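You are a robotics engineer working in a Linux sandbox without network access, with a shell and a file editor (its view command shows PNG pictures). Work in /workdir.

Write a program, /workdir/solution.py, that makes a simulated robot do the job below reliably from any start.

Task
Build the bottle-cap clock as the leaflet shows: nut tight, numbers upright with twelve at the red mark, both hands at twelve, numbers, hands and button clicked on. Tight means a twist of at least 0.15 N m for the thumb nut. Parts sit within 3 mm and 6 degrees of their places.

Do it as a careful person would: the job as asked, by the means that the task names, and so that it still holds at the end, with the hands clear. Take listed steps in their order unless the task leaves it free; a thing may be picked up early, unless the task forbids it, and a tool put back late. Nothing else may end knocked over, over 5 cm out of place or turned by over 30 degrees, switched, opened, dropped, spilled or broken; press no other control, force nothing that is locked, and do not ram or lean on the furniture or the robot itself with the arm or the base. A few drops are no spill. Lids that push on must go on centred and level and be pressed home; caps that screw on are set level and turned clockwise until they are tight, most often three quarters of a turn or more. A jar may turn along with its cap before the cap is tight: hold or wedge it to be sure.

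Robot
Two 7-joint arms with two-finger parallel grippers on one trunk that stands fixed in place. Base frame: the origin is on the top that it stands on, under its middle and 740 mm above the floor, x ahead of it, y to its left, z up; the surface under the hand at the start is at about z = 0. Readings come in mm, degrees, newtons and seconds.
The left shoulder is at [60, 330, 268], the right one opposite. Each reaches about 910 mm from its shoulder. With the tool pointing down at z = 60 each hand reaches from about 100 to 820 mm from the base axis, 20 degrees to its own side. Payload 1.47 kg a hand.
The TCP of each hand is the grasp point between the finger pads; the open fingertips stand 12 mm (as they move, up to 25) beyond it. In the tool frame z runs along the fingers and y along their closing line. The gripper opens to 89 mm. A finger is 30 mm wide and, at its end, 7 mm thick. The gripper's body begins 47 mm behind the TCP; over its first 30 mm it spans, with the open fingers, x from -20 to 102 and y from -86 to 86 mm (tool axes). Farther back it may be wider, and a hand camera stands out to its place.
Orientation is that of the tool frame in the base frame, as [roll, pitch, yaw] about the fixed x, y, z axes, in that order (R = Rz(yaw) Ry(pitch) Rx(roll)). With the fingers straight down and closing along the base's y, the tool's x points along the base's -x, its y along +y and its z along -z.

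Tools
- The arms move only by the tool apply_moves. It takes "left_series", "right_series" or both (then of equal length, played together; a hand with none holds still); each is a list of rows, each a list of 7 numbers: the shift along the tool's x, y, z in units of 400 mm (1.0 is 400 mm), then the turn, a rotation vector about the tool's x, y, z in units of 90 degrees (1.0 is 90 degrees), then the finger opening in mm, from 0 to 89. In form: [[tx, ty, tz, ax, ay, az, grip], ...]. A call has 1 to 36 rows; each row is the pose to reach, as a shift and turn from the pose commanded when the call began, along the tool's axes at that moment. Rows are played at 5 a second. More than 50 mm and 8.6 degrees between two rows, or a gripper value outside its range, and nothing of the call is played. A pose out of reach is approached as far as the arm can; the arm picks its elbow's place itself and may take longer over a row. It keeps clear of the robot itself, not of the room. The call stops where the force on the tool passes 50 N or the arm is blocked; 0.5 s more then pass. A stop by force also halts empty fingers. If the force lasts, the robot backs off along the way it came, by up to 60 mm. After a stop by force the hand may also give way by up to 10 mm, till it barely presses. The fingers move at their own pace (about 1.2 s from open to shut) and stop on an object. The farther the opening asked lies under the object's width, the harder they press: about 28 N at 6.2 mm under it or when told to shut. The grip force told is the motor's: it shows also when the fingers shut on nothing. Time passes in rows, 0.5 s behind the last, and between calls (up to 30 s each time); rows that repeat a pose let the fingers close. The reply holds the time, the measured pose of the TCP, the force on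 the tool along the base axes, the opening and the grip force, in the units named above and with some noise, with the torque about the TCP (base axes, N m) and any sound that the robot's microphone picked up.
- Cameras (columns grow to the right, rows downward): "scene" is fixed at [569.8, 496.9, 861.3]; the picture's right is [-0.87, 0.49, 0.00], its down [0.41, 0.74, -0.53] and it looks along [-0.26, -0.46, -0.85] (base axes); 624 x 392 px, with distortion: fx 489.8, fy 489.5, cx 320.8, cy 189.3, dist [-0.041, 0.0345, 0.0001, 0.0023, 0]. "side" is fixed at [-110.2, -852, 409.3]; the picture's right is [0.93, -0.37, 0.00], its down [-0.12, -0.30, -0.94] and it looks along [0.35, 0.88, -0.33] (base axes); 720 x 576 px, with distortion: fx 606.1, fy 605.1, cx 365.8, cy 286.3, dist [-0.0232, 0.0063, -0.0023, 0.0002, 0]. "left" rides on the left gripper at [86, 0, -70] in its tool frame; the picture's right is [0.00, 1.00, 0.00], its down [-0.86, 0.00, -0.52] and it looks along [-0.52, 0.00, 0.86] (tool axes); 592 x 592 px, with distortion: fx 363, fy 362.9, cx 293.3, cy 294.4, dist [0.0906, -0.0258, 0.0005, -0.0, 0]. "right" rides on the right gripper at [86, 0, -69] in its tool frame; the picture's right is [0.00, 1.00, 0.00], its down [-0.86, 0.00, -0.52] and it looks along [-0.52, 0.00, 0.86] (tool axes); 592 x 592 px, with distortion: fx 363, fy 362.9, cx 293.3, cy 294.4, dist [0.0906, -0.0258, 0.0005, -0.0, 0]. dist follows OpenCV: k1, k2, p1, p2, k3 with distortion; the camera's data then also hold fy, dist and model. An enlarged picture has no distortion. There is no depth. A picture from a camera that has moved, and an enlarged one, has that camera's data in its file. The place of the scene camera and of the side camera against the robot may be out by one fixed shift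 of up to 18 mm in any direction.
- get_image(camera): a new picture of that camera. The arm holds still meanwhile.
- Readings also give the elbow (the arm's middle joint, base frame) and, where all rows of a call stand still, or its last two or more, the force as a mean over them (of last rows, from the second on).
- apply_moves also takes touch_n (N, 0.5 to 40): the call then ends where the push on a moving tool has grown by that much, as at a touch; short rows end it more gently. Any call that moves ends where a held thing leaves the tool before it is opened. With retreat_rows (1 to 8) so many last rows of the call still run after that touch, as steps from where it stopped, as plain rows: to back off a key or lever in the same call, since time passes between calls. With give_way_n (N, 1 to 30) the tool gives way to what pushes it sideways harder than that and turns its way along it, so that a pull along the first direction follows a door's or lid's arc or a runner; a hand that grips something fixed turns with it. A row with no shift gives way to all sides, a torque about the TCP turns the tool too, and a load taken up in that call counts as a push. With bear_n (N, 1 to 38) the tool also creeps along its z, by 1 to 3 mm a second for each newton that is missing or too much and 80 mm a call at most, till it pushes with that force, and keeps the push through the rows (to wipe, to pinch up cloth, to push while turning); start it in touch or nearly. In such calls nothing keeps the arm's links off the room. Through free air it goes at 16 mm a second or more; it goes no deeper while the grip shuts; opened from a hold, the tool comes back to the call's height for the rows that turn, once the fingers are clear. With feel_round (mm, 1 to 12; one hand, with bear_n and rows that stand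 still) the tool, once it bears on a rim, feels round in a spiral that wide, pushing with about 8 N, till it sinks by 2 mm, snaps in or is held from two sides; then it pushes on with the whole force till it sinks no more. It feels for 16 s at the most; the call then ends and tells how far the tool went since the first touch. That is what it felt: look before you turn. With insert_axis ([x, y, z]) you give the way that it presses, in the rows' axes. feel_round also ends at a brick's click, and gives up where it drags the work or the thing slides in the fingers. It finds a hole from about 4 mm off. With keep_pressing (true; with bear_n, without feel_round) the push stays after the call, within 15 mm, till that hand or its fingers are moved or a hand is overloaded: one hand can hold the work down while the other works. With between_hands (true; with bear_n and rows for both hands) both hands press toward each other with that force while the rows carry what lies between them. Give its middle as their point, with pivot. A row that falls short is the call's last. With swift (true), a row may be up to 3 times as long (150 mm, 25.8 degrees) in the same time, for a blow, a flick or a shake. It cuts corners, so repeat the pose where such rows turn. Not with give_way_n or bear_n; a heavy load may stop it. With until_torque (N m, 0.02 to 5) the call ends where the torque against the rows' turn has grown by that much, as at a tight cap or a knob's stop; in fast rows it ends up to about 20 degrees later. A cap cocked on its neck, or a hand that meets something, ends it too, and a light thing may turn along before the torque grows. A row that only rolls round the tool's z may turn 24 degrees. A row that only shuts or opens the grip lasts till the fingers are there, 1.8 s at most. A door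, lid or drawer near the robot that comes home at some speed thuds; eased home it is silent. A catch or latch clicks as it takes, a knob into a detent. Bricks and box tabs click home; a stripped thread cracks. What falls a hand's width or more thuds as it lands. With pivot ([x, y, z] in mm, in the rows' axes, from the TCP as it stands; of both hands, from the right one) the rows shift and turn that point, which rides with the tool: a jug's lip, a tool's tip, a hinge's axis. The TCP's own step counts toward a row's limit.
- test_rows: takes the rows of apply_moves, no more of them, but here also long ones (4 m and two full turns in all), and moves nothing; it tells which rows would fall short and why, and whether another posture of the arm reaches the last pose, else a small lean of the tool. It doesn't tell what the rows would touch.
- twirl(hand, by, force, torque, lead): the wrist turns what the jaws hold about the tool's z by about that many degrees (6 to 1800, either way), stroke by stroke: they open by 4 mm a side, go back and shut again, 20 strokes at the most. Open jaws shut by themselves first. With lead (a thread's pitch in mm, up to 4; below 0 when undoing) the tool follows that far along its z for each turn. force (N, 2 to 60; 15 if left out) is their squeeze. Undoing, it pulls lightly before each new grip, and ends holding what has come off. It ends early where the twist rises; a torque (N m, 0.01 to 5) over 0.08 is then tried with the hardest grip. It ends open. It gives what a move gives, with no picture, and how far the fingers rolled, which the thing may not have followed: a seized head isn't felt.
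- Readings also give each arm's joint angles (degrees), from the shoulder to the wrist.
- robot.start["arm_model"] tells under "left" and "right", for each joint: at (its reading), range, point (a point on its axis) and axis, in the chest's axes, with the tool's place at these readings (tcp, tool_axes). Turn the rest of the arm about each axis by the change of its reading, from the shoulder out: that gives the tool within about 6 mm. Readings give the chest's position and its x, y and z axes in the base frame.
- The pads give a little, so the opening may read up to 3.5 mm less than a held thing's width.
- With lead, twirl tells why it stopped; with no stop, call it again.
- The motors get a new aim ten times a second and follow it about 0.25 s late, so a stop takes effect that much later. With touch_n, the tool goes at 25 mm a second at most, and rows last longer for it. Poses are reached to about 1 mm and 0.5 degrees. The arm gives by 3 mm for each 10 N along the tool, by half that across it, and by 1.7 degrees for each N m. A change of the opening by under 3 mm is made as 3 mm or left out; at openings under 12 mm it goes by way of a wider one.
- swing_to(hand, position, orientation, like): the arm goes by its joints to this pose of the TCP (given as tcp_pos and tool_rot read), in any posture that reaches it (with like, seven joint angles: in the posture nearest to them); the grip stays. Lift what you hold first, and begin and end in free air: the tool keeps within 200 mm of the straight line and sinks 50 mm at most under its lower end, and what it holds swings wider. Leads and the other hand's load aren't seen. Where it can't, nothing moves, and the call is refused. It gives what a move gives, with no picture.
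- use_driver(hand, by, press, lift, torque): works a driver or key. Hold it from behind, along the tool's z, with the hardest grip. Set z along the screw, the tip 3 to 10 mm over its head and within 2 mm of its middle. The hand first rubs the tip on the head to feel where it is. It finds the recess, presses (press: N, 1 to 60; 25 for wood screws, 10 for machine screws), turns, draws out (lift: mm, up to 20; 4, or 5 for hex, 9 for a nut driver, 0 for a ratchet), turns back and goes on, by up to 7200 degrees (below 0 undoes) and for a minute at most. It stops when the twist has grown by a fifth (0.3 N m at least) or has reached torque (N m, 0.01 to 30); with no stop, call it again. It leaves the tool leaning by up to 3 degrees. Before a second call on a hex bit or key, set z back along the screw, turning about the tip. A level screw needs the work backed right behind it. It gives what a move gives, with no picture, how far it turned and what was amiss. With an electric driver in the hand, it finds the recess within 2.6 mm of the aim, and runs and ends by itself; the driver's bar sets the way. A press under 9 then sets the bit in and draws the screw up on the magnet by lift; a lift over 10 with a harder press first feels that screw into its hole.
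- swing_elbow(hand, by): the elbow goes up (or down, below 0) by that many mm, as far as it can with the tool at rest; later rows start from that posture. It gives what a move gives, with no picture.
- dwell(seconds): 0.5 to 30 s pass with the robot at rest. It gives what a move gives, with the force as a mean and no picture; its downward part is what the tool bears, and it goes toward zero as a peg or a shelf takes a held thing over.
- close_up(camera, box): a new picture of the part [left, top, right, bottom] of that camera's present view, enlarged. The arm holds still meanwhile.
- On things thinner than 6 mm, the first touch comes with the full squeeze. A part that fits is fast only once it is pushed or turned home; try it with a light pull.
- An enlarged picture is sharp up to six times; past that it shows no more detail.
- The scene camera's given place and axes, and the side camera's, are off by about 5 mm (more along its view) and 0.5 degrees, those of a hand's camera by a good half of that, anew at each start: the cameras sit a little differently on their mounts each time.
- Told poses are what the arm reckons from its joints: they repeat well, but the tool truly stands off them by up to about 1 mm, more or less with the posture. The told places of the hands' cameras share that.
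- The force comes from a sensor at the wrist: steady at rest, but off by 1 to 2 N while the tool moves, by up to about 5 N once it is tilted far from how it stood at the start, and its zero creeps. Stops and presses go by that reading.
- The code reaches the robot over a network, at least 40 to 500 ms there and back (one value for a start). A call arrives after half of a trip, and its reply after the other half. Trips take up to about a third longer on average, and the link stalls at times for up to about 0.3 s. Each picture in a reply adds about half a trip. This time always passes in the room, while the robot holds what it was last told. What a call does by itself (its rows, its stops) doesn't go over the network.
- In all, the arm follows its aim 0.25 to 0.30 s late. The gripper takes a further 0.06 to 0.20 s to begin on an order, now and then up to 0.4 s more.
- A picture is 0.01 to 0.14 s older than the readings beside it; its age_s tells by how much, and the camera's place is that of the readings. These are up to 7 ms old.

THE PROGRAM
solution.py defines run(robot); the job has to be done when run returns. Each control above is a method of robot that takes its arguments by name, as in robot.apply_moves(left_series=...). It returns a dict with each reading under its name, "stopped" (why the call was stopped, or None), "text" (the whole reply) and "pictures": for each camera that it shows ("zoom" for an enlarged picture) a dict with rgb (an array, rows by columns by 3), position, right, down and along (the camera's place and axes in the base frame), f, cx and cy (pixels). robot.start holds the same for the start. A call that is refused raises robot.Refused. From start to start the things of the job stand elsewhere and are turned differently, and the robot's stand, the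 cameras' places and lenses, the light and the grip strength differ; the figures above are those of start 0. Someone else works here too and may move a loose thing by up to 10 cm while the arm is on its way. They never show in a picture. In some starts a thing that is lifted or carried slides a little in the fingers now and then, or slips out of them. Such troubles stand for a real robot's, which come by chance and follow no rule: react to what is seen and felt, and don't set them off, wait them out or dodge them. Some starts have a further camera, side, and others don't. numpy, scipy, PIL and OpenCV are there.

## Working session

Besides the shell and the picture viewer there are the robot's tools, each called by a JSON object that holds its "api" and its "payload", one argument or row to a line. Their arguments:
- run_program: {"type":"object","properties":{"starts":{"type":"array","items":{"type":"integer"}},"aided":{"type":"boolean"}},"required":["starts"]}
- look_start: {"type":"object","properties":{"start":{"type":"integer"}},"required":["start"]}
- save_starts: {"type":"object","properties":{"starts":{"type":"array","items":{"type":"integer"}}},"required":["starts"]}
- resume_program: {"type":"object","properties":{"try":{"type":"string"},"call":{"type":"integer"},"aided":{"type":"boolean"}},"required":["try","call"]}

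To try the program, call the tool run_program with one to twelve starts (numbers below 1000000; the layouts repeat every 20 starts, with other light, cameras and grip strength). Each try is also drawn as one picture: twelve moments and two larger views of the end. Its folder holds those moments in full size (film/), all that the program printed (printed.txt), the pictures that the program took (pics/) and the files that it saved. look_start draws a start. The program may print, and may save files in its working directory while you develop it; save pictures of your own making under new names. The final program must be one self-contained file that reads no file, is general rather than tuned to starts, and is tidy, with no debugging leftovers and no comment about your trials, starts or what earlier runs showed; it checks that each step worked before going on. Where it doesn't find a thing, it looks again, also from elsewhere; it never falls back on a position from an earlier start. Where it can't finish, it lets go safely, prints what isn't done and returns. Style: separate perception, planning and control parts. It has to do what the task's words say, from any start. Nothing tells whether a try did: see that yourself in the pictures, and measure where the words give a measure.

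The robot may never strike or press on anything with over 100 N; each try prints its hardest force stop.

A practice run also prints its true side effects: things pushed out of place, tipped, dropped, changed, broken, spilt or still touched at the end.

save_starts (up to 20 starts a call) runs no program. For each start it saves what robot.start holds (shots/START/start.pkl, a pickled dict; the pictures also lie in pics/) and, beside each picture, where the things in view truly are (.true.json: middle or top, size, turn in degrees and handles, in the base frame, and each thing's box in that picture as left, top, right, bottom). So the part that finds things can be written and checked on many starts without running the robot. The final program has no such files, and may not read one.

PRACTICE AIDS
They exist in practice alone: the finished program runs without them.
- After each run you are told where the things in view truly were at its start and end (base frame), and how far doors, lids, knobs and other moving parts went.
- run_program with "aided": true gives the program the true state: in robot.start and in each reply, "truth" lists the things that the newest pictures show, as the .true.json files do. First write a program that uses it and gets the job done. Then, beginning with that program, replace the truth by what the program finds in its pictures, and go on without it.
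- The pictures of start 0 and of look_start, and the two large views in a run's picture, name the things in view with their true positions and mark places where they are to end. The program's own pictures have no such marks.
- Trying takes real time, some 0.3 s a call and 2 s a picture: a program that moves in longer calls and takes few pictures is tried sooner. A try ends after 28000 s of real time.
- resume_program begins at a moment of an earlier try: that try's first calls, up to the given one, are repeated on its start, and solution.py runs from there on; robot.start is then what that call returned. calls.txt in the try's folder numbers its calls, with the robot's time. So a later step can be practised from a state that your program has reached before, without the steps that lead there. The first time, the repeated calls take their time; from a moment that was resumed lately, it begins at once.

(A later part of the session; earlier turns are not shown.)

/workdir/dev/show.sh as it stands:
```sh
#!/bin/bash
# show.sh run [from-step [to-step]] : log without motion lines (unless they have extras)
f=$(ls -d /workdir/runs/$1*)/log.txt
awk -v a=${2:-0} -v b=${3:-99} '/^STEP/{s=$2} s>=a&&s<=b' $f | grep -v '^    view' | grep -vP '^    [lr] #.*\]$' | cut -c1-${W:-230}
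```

```bash
cd /workdir; cat src/p5_control.py src/p6_looking.py
```

```text
# ---------------------------------------------------------------------------
# Control: one arm with its fingers and its camera
# ---------------------------------------------------------------------------

STIFFNESS = 2.8  # N for each mm that the arm is told to go beyond a touch
CLICK_TRAVEL = 1.0
THREAD_PITCH = 1.0


class Arm:
    def __init__(self, robot, side):
        self.robot, self.side = robot, side
        self.chain = Chain(robot.start, side)
        self.lens = Lens()
        self.load, self.clicked = None, False
        self.note(robot.start)
        self.reckon()
        self.opening = min(self.width, 89.0)
        self.camera = robot.start["pictures"][side]
        self.mount = inverse(self.tool) @ told_pose(self.camera)

    def note(self, reply):
        rotation = Rotation.from_euler("xyz", reply[f"{self.side}_tool_rot"], degrees=True)
        self.tool = frame(reply[f"{self.side}_tcp_pos"], rotation.as_matrix())
        self.angles = np.array(reply[f"{self.side}_joint angles"])
        self.force = np.array(reply[f"{self.side}_contact_force"])
        self.width = reply[f"{self.side}_gripper_width"]
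        self.reply = reply
        self.listen(reply)

    def listen(self, reply):
        self.clicked |= bool(re.search(r"heard.*(snap|click)", reply["text"]))

    def reckon(self, aim=None):
        """Keeps track of the commanded pose, from which rows count; the tool strays about it a little."""
        self.readings = 1 if aim is None else min(self.readings + 1, 6)
        self.aim = self.tool if aim is None else aim @ motion(six_of(inverse(aim) @ self.tool) / self.readings)

    def rows(self, poses):
        """The rows that lead through the poses; their turns run on past half a circle."""
        rows, before = [], np.zeros(3)
        for pose in poses:
            six = six_of(inverse(self.aim) @ pose)
            before = min((six[3:] - extra * unit(six[3:]) for extra in (0, 360)), key=lambda way: length(way - before))
            rows.append([*map(float, six[:3] / 400), *map(float, before / 90), self.opening])
        return {f"{self.side}_series": rows}

    def play(self, poses, pace=40.0, rest=0, **options):
        """Moves through the poses, pace mm a row at most; tells why it was stopped, if it was."""
        steps = subdivide([self.aim, *poses], pace)
        steps += steps[-1:] * rest
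        while steps:
            count = 1
            while count < min(len(steps), 36) and gap_between(self.aim, steps[count])[1] < 165:
                count += 1
            start, end = self.aim, steps[count - 1]
            self.note(self.robot.apply_moves(**self.rows(steps[:count]), **options))
            if self.reply["stopped"] and "touch_n" in options:
                way = unit(place_of(end) - place_of(start))
                self.aim = frame(place_of(start) + way * (way @ (place_of(self.tool) - place_of(start))), end[:3, :3])
            elif self.reply["stopped"] or "bear_n" in options or gap_between(self.tool, end)[0] > 2:
                self.reckon()
            elif gap_between(start, end)[0] > 10:
                self.reckon(end)
            else:
                self.aim = end
            if self.reply["stopped"]:
                return self.reply["stopped"]
            steps = steps[count:]
        return None

    def rehearse(self, poses):
        """What the robot says of a way through the poses, without moving."""
        reply = self.robot.test_rows(**self.rows(poses[::math.ceil(len(poses) / 30)] + poses[-1:]))
        self.listen(reply)
        return reply["text"]

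    def follow(self, way, pace=40.0):
        """Moves along a way that should be free; tells whether the arm got to its end."""
        stopped = self.play(way, pace, rest=1)
        if stopped:
            raise Trouble(f"the {self.side} arm was {stopped.split(';')[0]}")
        return gap_between(self.tool, way[-1])[0] < 4

    def move(self, pose, pace=40.0):
        if not self.follow([pose], pace):
            raise Trouble(f"the {self.side} arm fell short of its goal")

    def feel_to(self, pose, push=3.0, pace=3.0):
        """Moves gently toward a pose until something pushes back; tells how many mm are left."""
        way = unit(place_of(pose) - place_of(self.aim))
        self.play([pose], pace, touch_n=push)
        return float(way @ (place_of(pose) - place_of(self.tool)))

    def press(self, force):
        """From a touch, pushes straight down with about this force and eases off again."""
        touch = self.aim
        deep = shift(z=-CLICK_TRAVEL - force / STIFFNESS) @ touch
        poses = subdivide([touch, deep], 1.0) + [deep] * 2 + subdivide([deep, shift(z=-CLICK_TRAVEL / 2) @ touch], 2.0)
        self.note(self.robot.apply_moves(**self.rows(poses)))
        if self.reply["stopped"]:
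            self.reckon()
            raise Trouble(f"a press was stopped: {self.reply['stopped']}")
        self.aim = poses[-1]

    def screw(self, by, torque):
        """Turns what stands between the jaws, following its thread; tells whether it became tight."""
        self.note(self.robot.twirl(hand=self.side, by=by, force=15, torque=torque, lead=math.copysign(THREAD_PITCH, by)))
        self.opening = self.width
        tight = "rose to the torque" in (self.reply["stopped"] or "")
        self.reckon()
        return tight

    def way_to(self, goal, obstacles=()):
        """A clear way to the goal that the arm can follow, or None."""
        opening = round(self.width if self.load else max(self.width, self.opening))
        cloud = finger_cloud(opening) + body_cloud(opening)
        if self.load:
            cloud += part_cloud(self.load.part).moved(self.load.hold)
        ways = routes(self.chain, self.aim, self.angles, goal, cloud, obstacles, low=bool(self.load) and self.load.part is not DIAL)
        for way in itertools.islice(ways, 6):
            verdict = self.rehearse(way)
            if "fall short" not in verdict:
                return way
            if "no clear posture reaches the last pose" in verdict:
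                break
        return None

    def reach_any(self, goals, obstacles):
        """Goes to the first of the goals that the arm can get to; tells whether there was one."""
        ways = (self.way_to(goal, obstacles) for goal in goals)
        return any(way and self.follow(way) for way in ways)

    def travel(self, goal, obstacles):
        if not self.reach_any([goal, goal], obstacles):
            raise Trouble(f"the {self.side} arm found no clear way")

    def swing(self, goal):
        """Goes by the joints, through free air, and ends with the elbow up."""
        angles = self.chain.solve(goal)
        if angles is None:
            raise Trouble(f"a pose is out of the {self.side} arm's reach")
        orientation = Rotation.from_matrix(goal[:3, :3]).as_euler("xyz", degrees=True)
        self.note(self.robot.swing_to(hand=self.side, position=place_of(goal).tolist(),
                                      orientation=orientation.tolist(), like=angles.tolist()))
        self.wait()
        self.reckon()

    def is_holding(self):
        return -4 < self.width - self.load.part.width < 2

    def wait(self, seconds=0.5):
        self.note(self.robot.dwell(seconds=seconds))

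    def set_fingers(self, opening):
        self.opening = float(np.clip(opening, 0, 89))
        self.play([self.aim], rest=1)

    def look(self, point=None, size=None):
        """A view of a field size mm wide around a point, or of all that the camera sees."""
        rows, columns = self.camera["rgb"].shape[:2]
        window = [0, 0, columns, rows]
        if point is not None:
            seen = carry(inverse(self.tool @ self.mount @ self.lens.offset), point)
            flat = seen[:2] / max(seen[2], 1.0)
            flat *= 1 + self.camera["dist"][0] * min(flat @ flat, 1.0)
            half = np.clip(self.camera["f"] * size / 2 / max(seen[2], 1.0), columns / 12, min(rows, columns) / 2)
            middle = np.clip(flat * self.camera["f"] + (self.camera["cx"], self.camera["cy"]),
                             half, (columns - half, rows - half))
            window = [*(middle - half), *(middle + half)]
        reply = self.robot.close_up(camera=self.side, box=[float(edge) for edge in window])
        self.listen(reply)
        return View(reply["pictures"]["zoom"], self.lens, self.tool, finger_solids(self.width))


@dataclass
class Load:
    """A part in the fingers, its pose in the tool's frame, and where it came from."""
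    part: Part
    hold: np.ndarray
    source: np.ndarray


def subdivide(poses, pace, sweep=8.0):
    """The poses after the first, with steps between them of at most pace mm and sweep degrees."""
    steps = []
    for before, after in zip(poses, poses[1:]):
        six = six_of(inverse(before) @ after)
        count = max(1, math.ceil(max(length(six[:3]) / pace, length(six[3:]) / sweep)))
        steps += [before @ motion(six * k / count) for k in range(1, count + 1)]
    return steps


# ---------------------------------------------------------------------------
# Control: two arms that take turns, and looking for things with them
# ---------------------------------------------------------------------------

# Rounds of views from high above: the arm, and its camera's x and y.
SURVEYS = ((("left", 300, 370), ("left", 300, 30), ("right", 300, -400)),
           (("right", 370, -520), ("right", 380, -200), ("left", 380, 120), ("left", 350, 420)))
SURVEY_HEIGHT, WIDE_HEIGHT, CLOSE_HEIGHT = 520.0, 290.0, 75.0
LOOSE_PARTS = (WASHER, NUT, HOUR_HAND, MINUTE_HAND, BUTTON)


class Crew:
    """Both arms; one works at a time while the other keeps out of its way."""

    def __init__(self, robot):
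        self.arms = {side: Arm(robot, side) for side in ("left", "right")}
        self.bench = Bench([arm.chain for arm in self.arms.values()])
        self.arm = self.arms["left"]
        self.calibrated_on = {}
        self.overviews = []

    @property
    def chains(self):
        return [self.arm.chain] + [arm.chain for arm in self.arms.values() if arm is not self.arm]

    @property
    def clicked(self):
        """Whether a click was heard since this was last unset."""
        return any(arm.clicked for arm in self.arms.values())

    @clicked.setter
    def clicked(self, value):
        for arm in self.arms.values():
            arm.clicked = value

    def use(self, chain):
        for arm in self.arms.values():
            if arm.chain is chain:
                self.arm = arm
            else:
                self.park(arm)

    def use_for(self, *points):
        """Sets to work the arm that reaches the points best, with its camera calibrated."""
        def effort(chain):
            tools = [pointing_down(point, bearing(point - chain.foot)) for point in points]
            return sum(strain(chain, tool) for tool in tools) + 0.6 * (chain is not self.arm.chain)

        self.use(min(self.chains, key=effort))
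        self.calibrate()

    def park(self, arm):
        goal = parking_pose(arm.chain, self.bench)
        if gap_between(arm.tool, goal)[0] > 30:
            self.rise(arm)
            arm.swing(goal)

    def rise(self, arm):
        """Lifts the tool into free air."""
        azimuth, radius, z, *_, roll = arm.chain.polar(arm.tool, arm.angles)
        stands = (azimuth, np.clip(radius, 270, 430)), (np.clip(azimuth, -45, 45), 300), (0, 350)
        goals = [arm.chain.from_polar((*stand, 260, 0, 0, roll)) for stand in stands]
        if z < 220 and not arm.reach_any(goals, self.obstacles()):
            raise Trouble(f"the {arm.side} arm found no clear way up")

    def freshen(self):
        """Brings the arm back into its usual posture, elbow up."""
        self.rise(self.arm)
        azimuth, radius, z, *_ = self.arm.chain.polar(self.arm.tool)
        self.arm.swing(self.arm.chain.from_polar((azimuth, np.clip(radius, 270, 400), max(z, 280), 0, 0, 0)))

    def obstacles(self):
        return self.bench.obstacles()

    def visit(self, point, height, rolls):
        """Takes the camera to a vantage near each roll in turn, beginning at the nearer end."""
        arm, obstacles = self.arm, self.obstacles()
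        arm.opening = max(arm.opening, 89.0 if height > 150 else 60.0)
        now = arm.chain.polar(arm.tool, arm.angles)[5]
        visited = []
        for roll in sorted(rolls, reverse=abs(max(rolls) - now) < abs(min(rolls) - now)):
            if arm.reach_any(itertools.islice(vantages(arm, point, height, roll, visited, obstacles), 8), obstacles):
                visited.append(arm.tool)
                yield arm

    def look_from(self, point, height, rolls, size=None):
        """Views of a point from as many sides as there are rolls, or from two at least."""
        views = [arm.look(point if size else None, size) for arm in self.visit(point, height, rolls)]
        if len(views) < min(len(rolls), 2):
            raise Trouble(f"the {self.arm.side} arm has no vantage of {np.round(point)}")
        return views

    def go_look(self, point, height, roll=0):
        """Takes the camera to one vantage of a point."""
        if not any(self.visit(point, height, (roll,))):
            raise Trouble(f"the {self.arm.side} arm has no vantage of {np.round(point)}")

    def survey(self, stands):
        """Views of the whole table from high above."""
        views = []
        for side, x, y in stands:
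            self.use(self.arms[side].chain)
            self.rise(self.arm)
            self.arm.swing(overhead_pose(self.arm, (x, y, SURVEY_HEIGHT)))
            self.arm.set_fingers(89)
            if not self.arm.lens.cast.any():
                self.arm.lens.learn_cast(self.arm.look())
            views.append(self.arm.look())
        return views

    def get_bearings(self):
        """Finds the large things, the papers and the movement."""
        bench, views = self.bench, []
        for stands in SURVEYS:
            views += self.survey(stands)
            for thing in (CRADLE, DIAL, TRAY, STRIP):
                taken = [bench.solids(other)[0] for other in bench.poses]
                pose = bench.poses.get(thing, find_large(views, thing, RISER_TOP * (thing is DIAL), taken))
                if pose is not None:
                    bench.poses[thing] = pose
            missing = [thing.name for thing in (CRADLE, DIAL, TRAY, STRIP) if thing not in bench.poses]
            if not missing:
                break
        else:
            raise Trouble(f"not found: {', '.join(missing)}")
        bench.poses[DIAL] = facing_right_way(views, DIAL, bench.poses[DIAL])
        bench.stands = [RISER.moved(shift(z=-RISER_TOP) @ bench.poses[DIAL])]
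        self.add_overviews(views)

    def add_overviews(self, views):
        """Learns from wide views where the papers stand and where the table is bare."""
        self.overviews += views
        self.bench.papers = find_papers(self.overviews, self.bench.stands[:1] + self.bench.solids(DIAL)[:1])
        grid = map_grid((150, 560))
        roomy = bare_table(self.overviews, grid) > 45
        self.bench.bare_spots = list(grid[::5, ::5][roomy[::5, ::5]])

    def calibrate(self):
        """Measures how the working arm's camera sits, on the cradle or on the board once that lies there."""
        arm, bench = self.arm, self.bench
        thing = DIAL if DIAL in bench.fitted else CRADLE
        if self.calibrated_on.get(arm.side) is thing:
            return
        guess = level(bench.poses[thing])
        guess[2, 3] = CRADLE_SEAT * (thing is DIAL)
        point = carry(guess, thing.middle)
        views = [view for height, rolls in ((215, (0,)), (100, (-120, -40, 40, 120)))
                 for view in self.look_from(point, height, rolls, 1.15 * thing.size)]
        others = [solid for part in bench.fitted if part is not thing for solid in bench.solids(part)]
        own_poses = [find_near(view, thing, guess) for view in views]
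        pose = calibrate(views, thing.shape, guess, own_poses, others)
        pose = facing_right_way(views, thing, pose)
        if agreement(views, thing.shape, pose, None, others) < 0.45:
            raise Trouble(f"the {arm.side} camera does not show the {thing.name} as expected")
        if thing is DIAL:
            bench.move_board(pose)
        else:
            bench.poses[thing] = pose
        self.calibrated_on[arm.side] = thing

    def see(self, part, guess, spread, reach, others=None):
        """The part's pose near the guess, from where the camera stands; None if it isn't there."""
        point = carry(guess, part.middle)
        view = self.arm.look(point, 1.15 * part.size + 16)
        if others is None:
            others = self.bench.near(point, part)
        pose, shown = refine([view], part, guess, spread, reach, others)
        return pose if shown > WELL_SEEN else None

    def check_base(self):
        """Measures anew the cradle, or the board once that lies on it, from where the camera stands."""
        arm, bench = self.arm, self.bench
        thing = DIAL if DIAL in bench.fitted else CRADLE
        others = [solid for part in bench.fitted if part is not thing for solid in bench.solids(part)]
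        if arm.load:
            others += [solid.moved(arm.tool @ arm.load.hold) for solid in arm.load.part.shape.solids]
        view = arm.look(carry(bench.poses[thing], thing.middle), 1.05 * thing.size)
        pose = fit([view], thing.shape, bench.poses[thing], (2, 2, 0.5, 0.1, 0.1, 0.7), (3, 2, 1.4, 1, 0.6), None, others)
        if agreement([view], thing.shape, pose, None, others) < 0.4:
            raise Trouble(f"the {thing.name} does not show where it was")
        if thing is DIAL:
            bench.move_board(pose)
        else:
            bench.poses[thing] = pose

    def measure_shaft(self):
        """Measures where the movement's shaft stands."""
        bench = self.bench
        views = self.look_from(carry(bench.poses[MOVEMENT], (0, 0, 42)), 65, (-45, 45), 60)
        self.check_base()
        others = [solid for part in bench.fitted if part is not MOVEMENT for solid in bench.solids(part)]
        pose = fit(views, SHAFT, bench.poses[MOVEMENT], (2, 2, 0.5, 0, 0, 0), (2, 1.5, 1, 0.6, 0.4, 0.3), None, others)
        if agreement(views, SHAFT, pose, None, others) < 0.35:
            raise Trouble("the shaft does not show in the middle of the board")
        bench.poses[MOVEMENT] = pose

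    def wide_views(self, point):
        """One wide view around a point, if an arm gets there."""
        self.use_for(point)
        return [arm.look() for arm in self.visit(point, WIDE_HEIGHT, (0,))]

    def take_stock(self):
        """Finds the loose parts about the strip and reads the caps on the tray."""
        bench = self.bench
        views = self.wide_views(place_of(bench.poses[STRIP]) + (30, 0, 0))
        for view in views:
            bench.poses[STRIP] = level(find_near(view, STRIP, bench.poses[STRIP], held=True))
        self.add_overviews(views)
        self.read_caps()
        for part in LOOSE_PARTS:
            self.find_in(views, part)
        if WASHER in bench.poses:
            x, y, z = place_of(bench.poses[WASHER])
            bench.stands += [turned_body([(radius, 0), (radius, max(z + top, 1))], 12, (x, y))
                             for radius, top in ((8.5, -1), (3.5, 7))]

    def read_caps(self):
        bench = self.bench
        point = carry(bench.poses[TRAY], (0, 0, 25))
        self.use_for(point)
        for arm in self.visit(point, 210, (-90, 90)):
            view = arm.look(point, 280)
            bench.poses[TRAY] = level(find_near(view, TRAY, bench.poses[TRAY], held=True))
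            unread = [cap for cap in CAPS if cap not in bench.poses]
            bench.poses.update(read_tray(view, bench.poses[TRAY], unread))
            if all(cap in bench.poses for cap in CAPS):
                break
        bench.stands += [turned_body([(12, 0), (12, 28)], 12, carry(bench.poses[TRAY], place)[:2]) for place in TRAY_PLACES]

    def find_in(self, views, part):
        """Takes a close look at what the wide views show of the part's paint; tells whether that was the part."""
        if part is DIAL:
            return self.find_board(views)
        blobs = [blob for view in views for blob in blobs_of(view, part, self.bench.lookalikes(part), 12)]
        tried = []
        for blob in sorted(blobs, key=lambda blob: -blob.merit):
            point = self.on_surface(blob.view, blob.middle, part)
            if blob.merit > 0.1 and len(tried) < 3 and all(length(point - other) > 25 for other in tried):
                tried.append(point)
                if self.locate(part, point):
                    return True
        return False

    def on_surface(self, view, pixel, part):
        """The point just above whatever lies under a pixel."""
        points = np.array([view.at_height(pixel, z) for z in range(70, 0, -2)])
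        gaps = np.min([solid.distance(points) for solid in self.bench.obstacles(part)], axis=0)
        return points[np.argmax((gaps < 4) | (points[:, 2] < 5))]

    def locate(self, part, point):
        """Measures from three sides how a part lies near the point; tells whether it is there."""
        self.use_for(point, place_of(self.bench.poses[CRADLE]))
        known, blobs = self.bench.lookalikes(part), []
        for count, arm in enumerate(self.visit(point, CLOSE_HEIGHT + part.size / 2, (-90, 0, 90))):
            view = arm.look(point, 1.3 * part.size + 40)
            found = blobs_of(view, part, known, point[2])
            if found:
                blobs.append(min(found, key=lambda blob: length(blob.middle - view.project(point)) / view.scale(point)
                                 + 30 * (1 - blob.merit)))
            elif count > len(blobs):
                break
        pose = pose_from_blobs(blobs, part, self.bench.near(point - 5 * UP, part)) if len(blobs) > 1 else None
        if pose is None:
            return False
        if part in (WASHER, NUT) and tilt_of(pose) > 90:
            pose = pose @ frame(part.middle) @ turn(x=180) @ frame(-part.middle)
        if tilt_of(pose) < 4:
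            pose = refine([blob.view for blob in blobs], part, level(pose), (1, 1, 1, 0, 0, 2), 1)[0]
        self.bench.poses[part] = pose
        return True

    def find_board(self, views):
        guess = find_large(views, DIAL, RISER_TOP)
        if guess is None:
            return False
        point = carry(guess, DIAL.middle)
        self.use_for(point, place_of(self.bench.poses[CRADLE]))
        views = self.look_from(point, 210, (-60, 60), 330)
        pose = fit(views, DIAL.shape, find_near(views[-1], DIAL, guess), (5, 5, 15, 5, 5, 3), (6, 4, 3, 2, 1.4, 1, 0.6))
        if agreement(views, DIAL.shape, pose) < WELL_SEEN:
            return False
        self.bench.poses[DIAL] = facing_right_way(views, DIAL, level(pose) if tilt_of(pose) < 1 else pose)
        return True

    def search(self, part, last_seen):
        """Looks for a part where it was last seen, then where it may have got to, then everywhere."""
        bench = self.bench
        bench.poses.pop(part, None)
        if last_seen is None and self.find_in(self.overviews, part):
            return
        for point in [last_seen] + [place_of(bench.poses[thing]) for thing in (CRADLE, STRIP, TRAY)]:
            if point is not None and self.find_in(self.wide_views(point * (1, 1, 0)), part):
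                return
        for stands in SURVEYS:
            if self.find_in(self.survey(stands), part):
                return
        raise Missing(f"the {part.name} is nowhere to be seen")
```

```bash
cd /workdir; cat src/p7_handling.py src/p8_job.py
```

```text
# ---------------------------------------------------------------------------
# Control: taking a part up, carrying it and putting it down
# ---------------------------------------------------------------------------

SQUEEZE, LIFT, TOUCH = 8.0, 14.0, 3.5
NUDGES = [np.zeros(3)] * 2 + [radius * heading(angle) for radius, first in ((0.7, 0), (1.5, 45))
                              for angle in range(first, 360, 90)]


def way_out(tool):
    """The direction nearest to up in which open fingers pass by what is between them."""
    return unit(UP - tool[:3, 1] * tool[2, 1])


class Handler(Crew):
    def __init__(self, robot):
        super().__init__(robot)
        self.last_seen = {}

    def plan(self, part, targets, most_effort, passed_over=0):
        """The best plan that an arm can follow, after as many as are to be passed over; or None.

        The plan's arm is set to work.
        """
        source = shift(z=part.graze) @ self.bench.poses[part]
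        refused, chosen = [], []
        for plan in plan_moves(self.chains, part, source, targets, self.bench.obstacles(part), most_effort):
            ends = source @ plan.grasp, plan.target @ plan.grasp
            if all(chain is not plan.chain or wrists_apart(end, tool) for chain, tool in refused for end in ends):
                self.use(plan.chain)
                out_of_reach = [(plan.chain, end) for end in ends if self.arm.way_to(shift(z=HOVER) @ end) is None]
                refused += out_of_reach
                chosen += [] if out_of_reach else [plan]
                if len(chosen) > passed_over or len(refused) > 10:
                    break
        if not chosen:
            return None
        self.use(chosen[-1].chain)
        self.calibrate()
        return chosen[-1]

    def forget(self, part, point):
        self.bench.poses.pop(part, None)
        self.last_seen[part] = point

    def take(self, part, plan):
        """Goes over the part, makes sure that it is still there, grips it and lifts it."""
        arm, bench = self.arm, self.bench
        source = bench.poses[part]
        out = way_out(source @ plan.grasp)
        arm.opening = part.width + plan.room
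        arm.travel(frame(out * (2 * HOVER if part is DIAL else HOVER)) @ source @ plan.grasp, self.obstacles())
        spread = (2, 2, 0.3, 0, 0, 3) if tilt_of(source) < 1 else (1, 1, 1, 1, 1, 1)
        seen = self.see(part, source, spread, 3)
        if seen is None:
            self.forget(part, place_of(source))
            raise Trouble(f"the {part.name} is no longer where it was")
        grasp = seen @ plan.grasp
        bench.poses[part] = seen
        arm.move(frame(out * min(part.band[1] + 8, 20)) @ grasp)
        blocked = arm.feel_to(grasp, TOUCH, pace=1.5 if part.graze else 3) > 1.5 + part.graze
        self.forget(part, place_of(seen))
        if blocked:
            raise Trouble(f"the fingers met something on their way to the {part.name}")
        arm.load, self.clicked = Load(part, inverse(arm.tool) @ seen, seen), False
        arm.set_fingers(part.width - SQUEEZE)
        self.check_grip()
        arm.move(frame(out * LIFT) @ arm.aim, pace=8)

    def check_grip(self):
        arm = self.arm
        part = arm.load.part
        self.last_seen[part] = place_of(arm.tool @ arm.load.hold)
        if not arm.is_holding():
            arm.load = None
            raise Trouble(f"the {part.name} is not in the fingers; they read {arm.width} mm")

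    def check_load(self):
        """Measures how the part sits in the fingers."""
        arm, load = self.arm, self.arm.load
        self.check_grip()
        guess = arm.tool @ load.hold
        view = arm.look(carry(guess, load.part.middle), 1.15 * load.part.size + 16)
        pose, shown = pose_in_fingers(view, load.part, guess, carry(arm.tool, (0, 0, fingertip(arm.width) - 3)))
        if shown < WELL_SEEN:
            raise Trouble(f"the {load.part.name} does not sit in the fingers as it was taken")
        load.hold = inverse(arm.tool) @ pose

    def bring(self, pose):
        """Carries the load to this pose of its own."""
        self.arm.travel(pose @ inverse(self.arm.load.hold), self.obstacles())
        self.check_load()

    def release(self):
        """Opens the fingers a little; the part is taken to stay where it is."""
        arm, part = self.arm, self.arm.load.part
        self.bench.poses[part] = arm.tool @ arm.load.hold
        arm.load = None
        arm.set_fingers(max(part.width, arm.width) + RELEASE_ROOM)

    def withdraw(self, by=HOVER):
        self.arm.move(frame(way_out(self.arm.aim) * by) @ self.arm.aim, pace=15)

    def set_down(self, pose):
        """From above, lowers the load to a pose or until it touches, and leaves it there."""
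        arm, part = self.arm, self.arm.load.part
        arm.feel_to(pose @ inverse(arm.load.hold), TOUCH)
        self.release()
        self.forget(part, carry(pose, part.middle))
        self.withdraw()

    def insert(self, part, spin):
        """Lowers the load into its seat, turned by spin; where it catches, tries again a little aside."""
        arm, seat = self.arm, SEATS[part]
        self.bring(shift(z=seat.mouth + 4 + part.size / 8) @ self.bench.seat(part) @ spin)
        if part is not DIAL:
            self.check_base()
        for nudge in NUDGES:
            goal = frame(nudge) @ self.bench.seat(part) @ spin @ inverse(arm.load.hold)
            arm.move(shift(z=seat.mouth + 2) @ goal, pace=5)
            arm.feel_to(shift(z=seat.drop - 0.5) @ goal, TOUCH, pace=1.5)
            self.check_grip()
            if arm.tool[2, 3] - goal[2, 3] < seat.slack:
                return
            arm.move(shift(z=seat.mouth + 4) @ goal, pace=5)
            self.check_load()
        raise Trouble(f"the {part.name} catches above its seat")

    def upright_grasp(self, part, pose):
        """The tool's pose, straight down and turned as little as may be, for a part in its seat.

        On a cap the fingers close toward the shaft, where there are no neighbours.
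        """
        seat = self.bench.seat(part)
        step = 180 if part.period == 360 else part.period
        yaw = yaw_of(seat) + bearing(peg_place(part.number)) + 90 if part.number else yaw_of(pose @ part.holds[0])
        yaw += step * round(wrap(yaw_of(self.arm.aim) - yaw) / step)
        return pointing_down((*seat[:2, 3], pose[2, 3] + (0 if part.number else 1.5) + fingertip(part.width)), yaw)

    def reach_round(self, part, pose):
        """Puts the open fingers on both sides of a part in its seat."""
        arm, grasp = self.arm, self.upright_grasp(part, pose)
        arm.opening = part.width + GRASP_ROOM
        distance, angle = gap_between(arm.aim, grasp)
        if distance > 4 or angle > 10:
            self.come_over(shift(z=15) @ grasp)
        if arm.feel_to(grasp, TOUCH) > 2:
            raise Trouble(f"the fingers met something beside the {part.name}")

    def come_over(self, tool):
        """Goes to a pose over the board; from near by it only rises first."""
        arm = self.arm
        if length(place_of(arm.aim) - place_of(tool)) > 60 or gap_between(arm.aim, tool)[1] > 45:
            arm.travel(tool, self.obstacles())
        else:
            self.withdraw(max(tool[2, 3] - arm.aim[2, 3], 0))
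            arm.move(tool, pace=15)

    def press_home(self, part, force):
        """Presses on the top of a part in its seat with the fingertips, which keep clear of the shaft."""
        arm = self.arm
        opening = 7.5 if part in HANDS else 0.0
        top = place_of(self.bench.seat(part)) + UP * (part.corners[:, 2].max() + fingertip(opening))
        tool = pointing_down(top, yaw_of(arm.aim))
        self.come_over(shift(z=7) @ tool)
        arm.set_fingers(opening)
        if arm.feel_to(shift(z=-1) @ tool, TOUCH, pace=1.5) > 5:
            raise Trouble(f"the {part.name} stands too high to be pressed home")
        arm.press(force)
        arm.move(shift(z=2.5) @ arm.aim, pace=2.5)
        arm.set_fingers(part.width + GRASP_ROOM)
        arm.move(shift(z=7) @ tool, pace=5)

    def let_go(self):
        """Frees the working arm: puts its load back where it came from and rises."""
        arm = self.arm
        arm.wait()
        arm.reckon()
        if arm.load and not arm.is_holding():
            self.forget(arm.load.part, place_of(arm.tool @ arm.load.hold))
            arm.load = None
        if arm.load and self.clicked:
            self.release()
        if arm.load:
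            source = arm.load.source
            self.withdraw(max(0, 100 - arm.aim[2, 3]))
            arm.travel(shift(z=HOVER) @ source @ inverse(arm.load.hold), self.obstacles())
            self.set_down(source)
        elif arm.aim[2, 3] < 130:
            arm.set_fingers(arm.width + RELEASE_ROOM)
            self.withdraw(50)
        self.freshen()


# ---------------------------------------------------------------------------
# The job: the steps of the leaflet
# ---------------------------------------------------------------------------

LEAFLET = [MOVEMENT, DIAL, WASHER, NUT, *CAPS, HOUR_HAND, MINUTE_HAND, BUTTON]
NUT_TORQUE = 0.25
TRIES = 8


class Builder(Handler):
    def __init__(self, robot):
        super().__init__(robot)
        self.shaft_seen_by = None
        self.setbacks = 0

    def steps(self):
        yield self.get_bearings
        for part in LEAFLET:
            if part is WASHER:
                yield self.take_stock
            yield functools.partial(self.fit, part)
        yield self.look_over

    def carry_out(self, step):
        """Does a step; after a setback the arm lets go and begins the step anew."""
        self.clicked = False
        for self.setbacks in range(TRIES):
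            try:
                if self.setbacks:
                    self.let_go()
                return step()
            except Missing:
                raise
            except (Trouble, self.arm.robot.Refused) as trouble:
                print(f"Setback: {trouble}.")
        raise Trouble(f"a step failed {TRIES} times")

    def fit(self, part):
        """Gets a part from wherever it is into its seat and makes it fast."""
        bench = self.bench
        if part not in self.last_seen and part in (MOVEMENT, DIAL):
            self.search(part, None)
            self.last_seen[part] = place_of(bench.poses[part])
        if part not in bench.poses:
            self.find_again(part)
        if not self.sits(part):
            self.insert(part, self.fetch(part))
            if part is BUTTON:
                self.arm.press(12)
            self.release()
        if part is NUT:
            self.tighten()
        elif part in (*CAPS, *HANDS, BUTTON):
            self.click(part)
        self.confirm(part)
        bench.fitted.append(part)
        if part in (MOVEMENT, DIAL, NUT):
            self.shaft_seen_by = None

    def offset(self, part):
        """How far a part is from its seat: aside, above, tilted and turned."""
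        pose = inverse(self.bench.seat(part)) @ self.bench.poses[part]
        return length(pose[:2, 3]), pose[2, 3], tilt_of(pose), wrap(yaw_of(pose), part.period)

    def sits(self, part):
        """Whether the part lies in its seat, if not yet fast."""
        aside, above, tilt, turned = self.offset(part)
        most_turn = 4 if part in (MOVEMENT, DIAL) else 20 if part in CAPS else 180
        return aside < 2.5 and -2.5 < above < SEATS[part].slack + 1.5 and tilt < 12 and abs(turned) <= most_turn

    def find_again(self, part):
        self.search(part, self.last_seen.get(part))

    def fetch(self, part):
        """Takes the part so that it can go into its seat, and tells by what it is to be turned there.

        A part that lies awry, or out of reach of such a grasp, is first set down on the bare table.
        """
        bench = self.bench
        for _ in range(5):
            source, seat = bench.poses[part], bench.seat(part)
            upright = tilt_of(source) < 5 or part is WASHER
            plan = upright and self.plan(part, fixed_targets(part, seat), 3.5, self.setbacks // 2)
            if plan:
                if part not in (MOVEMENT, *CAPS) and self.shaft_seen_by is not self.arm:
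                    self.measure_shaft()
                    self.shaft_seen_by = self.arm
                self.take(part, plan)
                return turn(z=yaw_of(inverse(seat) @ plan.target))
            spots = bench.free_spots(part, place_of((source + seat) / 2 if upright else source))
            plan = self.plan(part, resting_targets(part, spots), 5, self.setbacks // 2)
            if not plan:
                raise Trouble(f"no grasp of the {part.name} is clear")
            self.take(part, plan)
            self.bring(shift(z=20) @ plan.target)
            self.set_down(plan.target)
            if not self.locate(part, self.last_seen[part]):
                self.find_again(part)
        raise Trouble(f"the {part.name} does not come to lie upright")

    def inspect(self, part, spread):
        """Measures a part in its seat from where the camera stands, or else from another side."""
        bench = self.bench
        guess = bench.poses[part]
        near = length(place_of(self.arm.tool) - place_of(guess)) < 130 + part.size / 2
        pose = self.see(part, guess, spread, 3) if near else None
        if pose is None:
            self.withdraw(25 * near)
            self.go_look(carry(guess, part.middle), CLOSE_HEIGHT + part.size / 2, 60)
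            pose = self.see(part, guess, spread, 3)
        if pose is None:
            self.forget(part, place_of(guess))
            raise Trouble(f"the {part.name} does not show in its seat")
        bench.poses[part] = pose
        return pose

    def over_seat(self, part, height):
        """The part's pose, set level and centred at a height over its seat."""
        return shift(z=height) @ self.bench.seat(part) @ turn(z=self.offset(part)[3])

    def tighten(self):
        """Screws the nut down until the wrist feels that it is tight."""
        arm, bench = self.arm, self.bench
        for _ in range(8):
            height = self.offset(NUT)[1]
            self.reach_round(NUT, self.over_seat(NUT, max(height, 0)))
            start = arm.tool[2, 3]
            tight = arm.screw(1800, NUT_TORQUE)
            bench.poses[NUT] = self.over_seat(NUT, max(height + arm.tool[2, 3] - start, 0))
            if tight:
                self.withdraw()
                self.freshen()
                return
            self.inspect(NUT, (0.3, 0.3, 3, 1, 1, 10))
        raise Trouble("the nut does not become tight")

    def aim(self, part):
        """Twists a cap or a hand in its seat until it points to twelve, and brings it down to its catch."""
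        arm, bench = self.arm, self.bench
        for _ in range(5):
            self.inspect(part, (0.7, 0.7, 3, 4, 4, 6))
            if not self.sits(part):
                raise Trouble(f"the {part.name} does not sit in its place")
            _, above, _, turned = self.offset(part)
            if abs(turned) < 2.5 and above < 3.5:
                return
            pose = self.over_seat(part, above)
            self.reach_round(part, pose)
            grasp = inverse(pose) @ arm.aim
            arm.set_fingers(part.width - SQUEEZE)
            arm.move(pose @ turn(z=-turned) @ grasp, pace=2)
            arm.feel_to(bench.seat(part) @ grasp, TOUCH, pace=1.5)
            bench.poses[part] = arm.tool @ inverse(grasp)
            arm.set_fingers(part.width + GRASP_ROOM)
        raise Trouble(f"the {part.name} does not stay at twelve")

    def click(self, part):
        """Makes sure that a part points the right way and presses it home, unless it has clicked already."""
        for force in (24, 32):
            if part is not BUTTON:
                self.aim(part)
            if not self.clicked:
                self.press_home(part, force)
            if self.clicked:
                return
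        raise Trouble(f"the {part.name} does not click")

    def confirm(self, part):
        """Checks by a picture that the part is where it belongs."""
        arm, bench = self.arm, self.bench
        if arm.aim[2, 3] < 150:
            self.withdraw(max(SEATS[part].mouth, 20) if part is not DIAL else 70)
        if part in (MOVEMENT, DIAL, *CAPS):
            self.inspect(part, (1.5, 1.5, 1, 1, 1, 3))
        else:
            self.go_look(place_of(bench.poses[part]), CLOSE_HEIGHT)
            self.check_base()
            bench.poses[part] = self.over_seat(part, 0)
            self.inspect(part, (0.3, 0.3, 3, 2, 2, 10))
        aside, above, tilt, turned = self.offset(part)
        if aside > 3 or abs(above) > 2 or tilt > 6 or (abs(turned) > 4 and part.period == 360):
            raise Trouble(f"the {part.name} is {aside:.1f} mm aside, {above:.1f} mm high and turned by {turned:.0f} degrees")

    def look_over(self):
        """Checks in one last view that all the parts are still in place."""
        bench = self.bench
        self.go_look(carry(bench.poses[DIAL], DIAL.middle), 130)
        self.check_base()
        view = self.arm.look(carry(bench.poses[DIAL], DIAL.middle), 220)
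        for part in (*CAPS, *HANDS, BUTTON):
            if refine([view], part, bench.poses[part], (1, 1, 0.3, 0, 0, 2), 1, bench.obstacles(part))[1] < 0.3:
                print(f"The {part.name} does not show clearly in the last view.")

    def stand_clear(self):
        for arm in self.arms.values():
            self.park(arm)


def run(robot):
    builder = Builder(robot)
    try:
        for step in builder.steps():
            builder.carry_out(step)
        closing = [builder.stand_clear]
    except Trouble as trouble:
        print(f"Giving up: {trouble}.")
        closing = [builder.let_go, builder.stand_clear]
    for action in closing:
        try:
            action()
        except (Trouble, robot.Refused) as trouble:
            print(f"While clearing the hands: {trouble}.")
    undone = [part.name for part in LEAFLET if part not in builder.bench.fitted]
    print(f"Not fitted: {', '.join(undone)}." if undone else "The clock is built.")
```

```bash
cd /workdir; W=250 dev/show.sh 025_start43 5 5 | head -90
```

```text
STEP 5 nut after call 214 real 265
  plan nut R grasp [461.9, -64.2, 34.9, 10.4, 40.3] to [500.6, -6.3, 30.6, 124.6, 15.0] part [508.53, -17.88, 9.37, -73.52, 35.0] room 8.0 hold [-8.05, -0.0, 24.1] cpu 3.38
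 > take nut
  refine nut v [64] [471.81, -65.6, 11.43, 108.95, 87.75] d [-0.04, 0.04, -0.45, 0.5, -2.13, 0.0] shown 0.89
 > check_load
  SLID nut v 65 [508.81, -18.26, 28.81, -95.97, 40.69] tool d [-0.3, 2.49, -0.01, 14.61, 5.52, 10.59] shown 0.96
 > set_down
    r #227 428.7 [494.3, -10.7, 31.0, 134.2, 23.4] w 21.1 F [-0.4, 0.0, 0.1] stopped in row 8 (right hand): TOUCH
 > locate nut [510.0, -20.0, 13.06]
  blobs nut [66, 67, 68] [509.56, -17.24, 9.55, 4.43, 179.74] cpu 1.53
  refine nut v [66, 67, 68] [509.55, -17.24, 0.55, 4.47, 0.0] d [0.03, 0.0, -0.0, 0.0, 0.0, 0.04] shown 0.94
  plan nut R grasp [509.5, -17.2, 27.8, 79.5, 0.0] to [345.6, 148.8, 62.1, 45.3, 0.0] part [345.63, 148.8, 34.9, -29.7, 0.02] room 8.0 hold [-0.0, -0.0, 27.21] cpu 0.14
 > take nut
  refine nut v [69] [509.69, -17.36, 0.78, 4.48, 0.0] d [0.14, -0.13, 0.23, 0.0, 0.0, 0.01] shown 0.99
 > insert nut
 > check_load
  held nut v 70 [347.07, 149.13, 77.81, -30.14, 0.35] tool d [0.77, 0.67, -0.04, -0.04, -0.1, 0.32] shown 0.89
  agree dial [71] [345.31, 148.43, 28.17, 0.29, 0.01] 0.9
 > tighten
  offset nut [0.8, 0.24, 0.32, -0.43]
  offset nut [0.8, 0.24, 0.32, -0.43]
    r #256 541.3 [346.8, 148.3, 63.1, -126.4, 0.9] w 33.7 F [-0.1, 0.3, -0.2] fingers rolled: 1070.0 strokes: 7
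  offset nut [0.8, 0.24, 0.32, -0.43]
  refine nut v [72] [346.06, 148.27, 35.34, 1.19, 0.12] d [0.19, -0.34, -0.27, 0.11, 0.08, 1.33] shown 0.98
  offset nut [0.39, 0.57, 0.13, 0.9]
  offset nut [0.39, 0.57, 0.13, 0.9]
    r #259 613.7 [345.4, 148.3, 62.8, -123.8, 0.6] w 33.7 F [-0.5, 0.4, -0.3] fingers rolled: 1070.0 strokes: 7
  offset nut [0.39, 0.57, 0.13, 0.9]
  refine nut v [73] [345.52, 147.82, 35.04, 4.15, 0.37] d [-0.37, -0.78, -1.0, 0.31, -0.2, 2.96] shown 0.98
  offset nut [0.86, 0.27, 0.37, 3.86]
  offset nut [0.86, 0.27, 0.37, 3.86]
    r #262 675.9 [347.0, 147.9, 63.2, -131.8, 0.1] w 33.7 F [-0.4, 0.5, -0.5] fingers rolled: 900.0 strokes: 6
  offset nut [0.86, 0.27, 0.37, 3.86]
  refine nut v [74] [346.09, 147.64, 35.3, 9.13, 0.3] d [0.15, -0.99, -1.14, 0.3, -0.03, 4.98] shown 0.95
  offset nut [1.0, 0.52, 0.3, 8.84]
  offset nut [1.0, 0.52, 0.3, 8.84]
    r #265 748.1 [345.4, 148.1, 63.5, -126.5, 0.4] w 33.7 F [-0.3, 0.5, -0.5] fingers rolled: 1080.0 strokes: 7
  offset nut [1.0, 0.52, 0.3, 8.84]
  refine nut v [75] [344.93, 148.81, 35.28, 1.27, 0.18] d [-0.89, 0.34, -1.61, 0.08, -0.15, -7.86] shown 0.98
  offset nut [0.96, 0.51, 0.17, 0.98]
  offset nut [0.96, 0.51, 0.17, 0.98]
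    r #268 809.8 [345.6, 147.7, 62.3, -124.4, 0.3] w 33.7 F [-0.2, 0.5, -0.6] fingers rolled: 890.0 strokes: 6
  offset nut [0.96, 0.51, 0.17, 0.98]
  refine nut v [76] [346.14, 147.83, 35.38, 3.03, 0.25] d [0.25, -0.78, -0.5, 0.25, -0.01, 1.76] shown 0.97
  offset nut [0.82, 0.61, 0.25, 2.73]
  offset nut [0.82, 0.61, 0.25, 2.73]
    r #271 872.0 [346.5, 148.4, 63.3, -132.9, 0.3] w 33.7 F [-0.4, 0.9, -0.4] fingers rolled: 900.0 strokes: 6
  offset nut [0.82, 0.61, 0.25, 2.73]
  refine nut v [77] [346.2, 147.95, 35.54, -4.8, 0.14] d [0.29, -0.68, -1.34, 0.06, 0.14, -7.82] shown 0.99
  offset nut [0.74, 0.77, 0.15, -5.09]
  offset nut [0.74, 0.77, 0.15, -5.09]
    r #274 933.6 [346.1, 147.3, 62.9, -130.4, 0.7] w 33.7 F [-0.6, 0.7, 0.1] fingers rolled: 890.0 strokes: 6
  offset nut [0.74, 0.77, 0.15, -5.09]
  refine nut v [78] [345.89, 147.84, 35.28, -3.26, 0.21] d [0.08, -0.76, -1.06, 0.21, 0.04, 1.54] shown 0.99
  offset nut [0.77, 0.51, 0.22, -3.55]
  offset nut [0.77, 0.51, 0.22, -3.55]
    r #277 995.8 [345.9, 148.1, 63.2, -128.1, 0.4] w 33.7 F [-0.5, 0.6, -0.3] fingers rolled: 890.0 strokes: 6
  offset nut [0.77, 0.51, 0.22, -3.55]
  refine nut v [79] [346.14, 147.89, 35.38, -0.76, 0.16] d [0.31, -0.7, -1.4, 0.16, -0.03, 2.5] shown 0.97
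PRINT Setback: the nut does not become tight.
 > let_go
  offset nut [0.77, 0.61, 0.16, -1.05]
 > tighten
  offset nut [0.77, 0.61, 0.16, -1.05]
  offset nut [0.77, 0.61, 0.16, -1.05]
    r #291 1088.8 [346.5, 148.6, 64.4, -126.7, 0.8] w 34.6 F [-0.4, 0.8, -0.4] fingers rolled: 1100.0 strokes: 7
  offset nut [0.77, 0.61, 0.16, -1.05]
  refine nut v [80] [345.3, 148.18, 35.11, 12.16, 0.3] d [-0.57, -0.44, -2.67, 0.27, -0.13, 12.92] shown 0.99
  offset nut [0.72, 0.34, 0.3, 11.87]
  offset nut [0.72, 0.34, 0.3, 11.87]
    r #294 1160.5 [345.7, 148.3, 65.0, -134.2, 0.3] w 34.6 F [-0.4, 1.0, -0.5] fingers rolled: 1090.0 strokes: 7
  offset nut [0.72, 0.34, 0.3, 11.87]
  refine nut v [81] [345.64, 147.8, 35.43, 6.04, 0.36] d [-0.39, -0.75, -2.68, 0.33, -0.13, -6.12] shown 0.98
  offset nut [0.84, 0.65, 0.36, 5.75]
  offset nut [0.84, 0.65, 0.36, 5.75]
    r #297 1222.8 [345.0, 147.5, 62.3, -129.3, 0.4] w 35.3 F [-0.4, 0.8, -0.2] fingers rolled: 900.0 strokes: 6
  offset nut [0.84, 0.65, 0.36, 5.75]
  refine nut v [82] [345.15, 148.21, 35.19, 6.89, 0.33] d [-0.76, -0.32, -0.64, 0.27, -0.19, 0.85] shown 1.0
  offset nut [0.83, 0.41, 0.33, 6.6]
  offset nut [0.83, 0.41, 0.33, 6.6]
    r #300 1296.5 [344.9, 149.0, 63.1, -129.5, 0.2] w 34.6 F [-0.4, 1.1, -0.6] fingers rolled: 1080.0 strokes: 7
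  offset nut [0.83, 0.41, 0.33, 6.6]
  refine nut v [83] [344.88, 149.5, 35.63, 4.64, 0.17] d [-0.88, 1.01, -1.16, -0.15, -0.06, -2.25] shown 0.98
  offset nut [1.34, 0.86, 0.16, 4.35]
  offset nut [1.34, 0.86, 0.16, 4.35]
    r #303 1358.7 [345.9, 148.4, 62.1, -130.7, 0.7] w 35.3 F [-0.4, 0.6, -0.5] fingers rolled: 900.0 strokes: 6
  offset nut [1.34, 0.86, 0.16, 4.35]
  refine nut v [84] [346.1, 147.97, 35.44, 2.71, 0.3] d [0.18, -0.65, -0.18, 0.3, 0.08, -1.93] shown 0.99
  offset nut [0.68, 0.67, 0.31, 2.42]
  offset nut [0.68, 0.67, 0.31, 2.42]
```

```bash
cd /workdir; W=250 dev/show.sh 025_start40 18 19 | head -70
```

```text
STEP 18 hour hand after call 576 real 693
  plan hour hand L grasp [430.3, -273.5, 36.7, -48.0, 0.0] to [344.1, 49.7, 73.0, -179.9, 0.1] part [344.05, 49.77, 45.73, 0.06, 0.07] room 8.0 hold [0.0, -0.0, 27.23] cpu 0.34
 > measure_shaft
  agree dial [133] [344.8, 50.06, 27.98, 0.22, 0.19] 0.98
  agree shaft [131, 132] [345.1, 50.05, 11.34, -0.31, 0.44] 0.76
 > take hour hand
  refine hour hand v [134] [428.17, -274.48, 9.95, 131.72, 0.0] d [0.73, 2.21, 0.46, 0.0, 0.0, -0.31] shown 0.96
 > insert hour hand
 > check_load
  held hour hand v 135 [345.71, 49.72, 81.89, -0.01, 0.35] tool d [-0.42, 0.35, -0.14, -0.37, -0.03, 0.23] shown 0.99
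  agree dial [136] [345.02, 50.0, 28.33, 0.3, 0.11] 0.97
    l #598 1074.4 [344.6, 49.7, 75.6, -179.5, 0.5] w 14.8 F [-0.4, -0.7, -0.6] stopped in row 19 (left hand): TOUCH
 > aim hour hand
  refine hour hand v [137] [344.92, 49.22, 48.42, 0.91, 4.0] d [-0.29, -0.51, 0.33, -2.02, 3.4, 0.48] shown 0.95
  offset hour hand [0.59, 2.29, 4.04, 0.6]
  offset hour hand [0.59, 2.29, 4.04, 0.6]
 > press_home hour hand
    l #604 1081.8 [345.0, 49.3, 81.5, -179.5, 0.1] w 8.6 F [-0.3, -0.8, -0.6] stopped in row 6 (left hand): TOUCH
 > aim hour hand
  refine hour hand v [138] [344.32, 49.4, 48.98, 0.53, 2.32] d [-0.63, 0.17, 0.53, 2.1, -1.04, -0.39] shown 0.88
  offset hour hand [1.0, 2.85, 2.3, 0.22]
  offset hour hand [1.0, 2.85, 2.3, 0.22]
 > press_home hour hand
    l #613 1095.7 [345.3, 49.8, 81.5, -179.5, 0.1] w 8.2 F [-0.3, -0.9, -0.6] stopped in row 6 (left hand): TOUCH
    l #614 1100.7 [345.7, 49.6, 80.1, -179.5, 0.2] w 3.5 F [1.9, -1.6, -3.5] heard: snap
 > confirm hour hand
  agree dial [139] [344.07, 49.77, 28.22, 0.19, 0.13] 0.96
  offset hour hand [0.08, 2.96, 2.44, 0.34]
  refine hour hand v [140] [344.29, 49.49, 46.56, 0.71, 0.28] d [0.0, 0.01, 0.54, -0.15, 0.37, 0.18] shown 0.89
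  offset hour hand [0.01, 0.54, 0.41, 0.52]
STEP 19 minute hand after call 622 real 746
  plan minute hand R grasp [488.3, -264.8, 36.8, -89.6, 0.0] to [344.2, 49.4, 83.2, 0.2, 0.1] part [344.28, 49.47, 56.02, 0.19, 0.14] room 8.0 hold [0.0, -0.0, 27.23] cpu 0.23
 > measure_shaft
  agree dial [143] [345.12, 51.51, 27.96, 0.5, 0.18] 0.82
  agree shaft [141, 142] [345.88, 51.54, 12.15, -0.03, 0.44] 0.77
 > take minute hand
  refine minute hand v [144] [488.23, -264.69, 9.76, -89.76, 0.0] d [-0.09, -0.05, 0.21, 0.0, 0.0, -0.2] shown 0.78
 > insert minute hand
 > check_load
  held minute hand v 145 [347.41, 51.93, 84.18, 0.19, 0.97] tool d [1.15, -0.84, -0.21, 0.61, -0.64, 0.06] shown 0.91
  agree dial [146] [345.29, 51.41, 27.93, 0.53, 0.24] 0.95
    r #648 1152.5 [345.2, 51.0, 95.2, 1.0, 0.7] w 14.8 F [-0.4, -0.1, -0.2] stopped in row 6 (right hand): TOUCH
 > check_load
  held minute hand v 147 [346.35, 51.14, 74.14, 0.62, 0.44] tool d [-0.1, 0.43, 0.05, 0.09, 0.45, 0.06] shown 0.89
    r #652 1158.7 [345.8, 51.2, 85.0, 0.9, 0.7] w 14.8 F [-0.5, -0.2, 0.5] stopped in row 12 (right hand): TOUCH
 > aim minute hand
  refine minute hand v [148] [346.61, 51.35, 57.93, 0.95, 3.26] d [-0.13, 0.32, 0.29, 0.81, 3.38, 0.38] shown 0.87
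  offset minute hand [0.67, 2.2, 3.24, 0.4]
  offset minute hand [0.67, 2.2, 3.24, 0.4]
 > press_home minute hand
    r #658 1165.8 [346.3, 51.2, 92.1, 0.9, 0.1] w 8.6 F [-0.4, 0.1, 0.5] stopped in row 5 (right hand): TOUCH
 > aim minute hand
  refine minute hand v [149] [346.1, 50.95, 58.52, 2.78, 3.92] d [-0.55, -0.38, 0.57, -0.73, 0.86, 1.82] shown 0.47
  refine minute hand v [150] [345.37, 51.35, 57.77, -3.1, 3.59] d [-1.23, 0.01, -0.22, -1.3, 0.49, -4.05] shown 0.85
  offset minute hand [0.68, 2.05, 3.66, -3.65]
  offset minute hand [0.68, 2.05, 3.66, -3.65]
  offset minute hand [0.68, 2.05, 3.66, -3.65]
  refine minute hand v [151] [344.94, 51.15, 57.46, -1.46, 3.44] d [-1.23, -0.05, 0.32, 1.64, 3.16, -2.01] shown 0.91
  offset minute hand [1.06, 1.73, 3.37, -2.0]
  offset minute hand [1.06, 1.73, 3.37, -2.0]
 > press_home minute hand
    r #679 1199.3 [345.7, 51.4, 92.1, -179.5, 0.3] w 8.6 F [-0.5, -0.2, 0.3] stopped in row 6 (right hand): TOUCH
    r #680 1204.4 [345.8, 51.2, 91.6, -179.3, 0.1] w 8.2 F [-0.3, 0.1, -0.3] heard: snap
 > confirm minute hand
  agree dial [152] [345.54, 51.38, 27.83, 0.59, 0.24] 0.95
  offset minute hand [1.3, 1.83, 3.41, -2.06]
  refine minute hand v [153] [345.92, 51.19, 56.04, -3.65, 0.45] d [-0.32, 0.11, 0.41, 0.05, 0.34, -2.18] shown 0.78
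  offset minute hand [0.34, 0.41, 0.51, -4.24]
PRINT Setback: the minute hand is 0.3 mm aside, 0.4 mm high and turned by -4 degrees.
 > let_go
```

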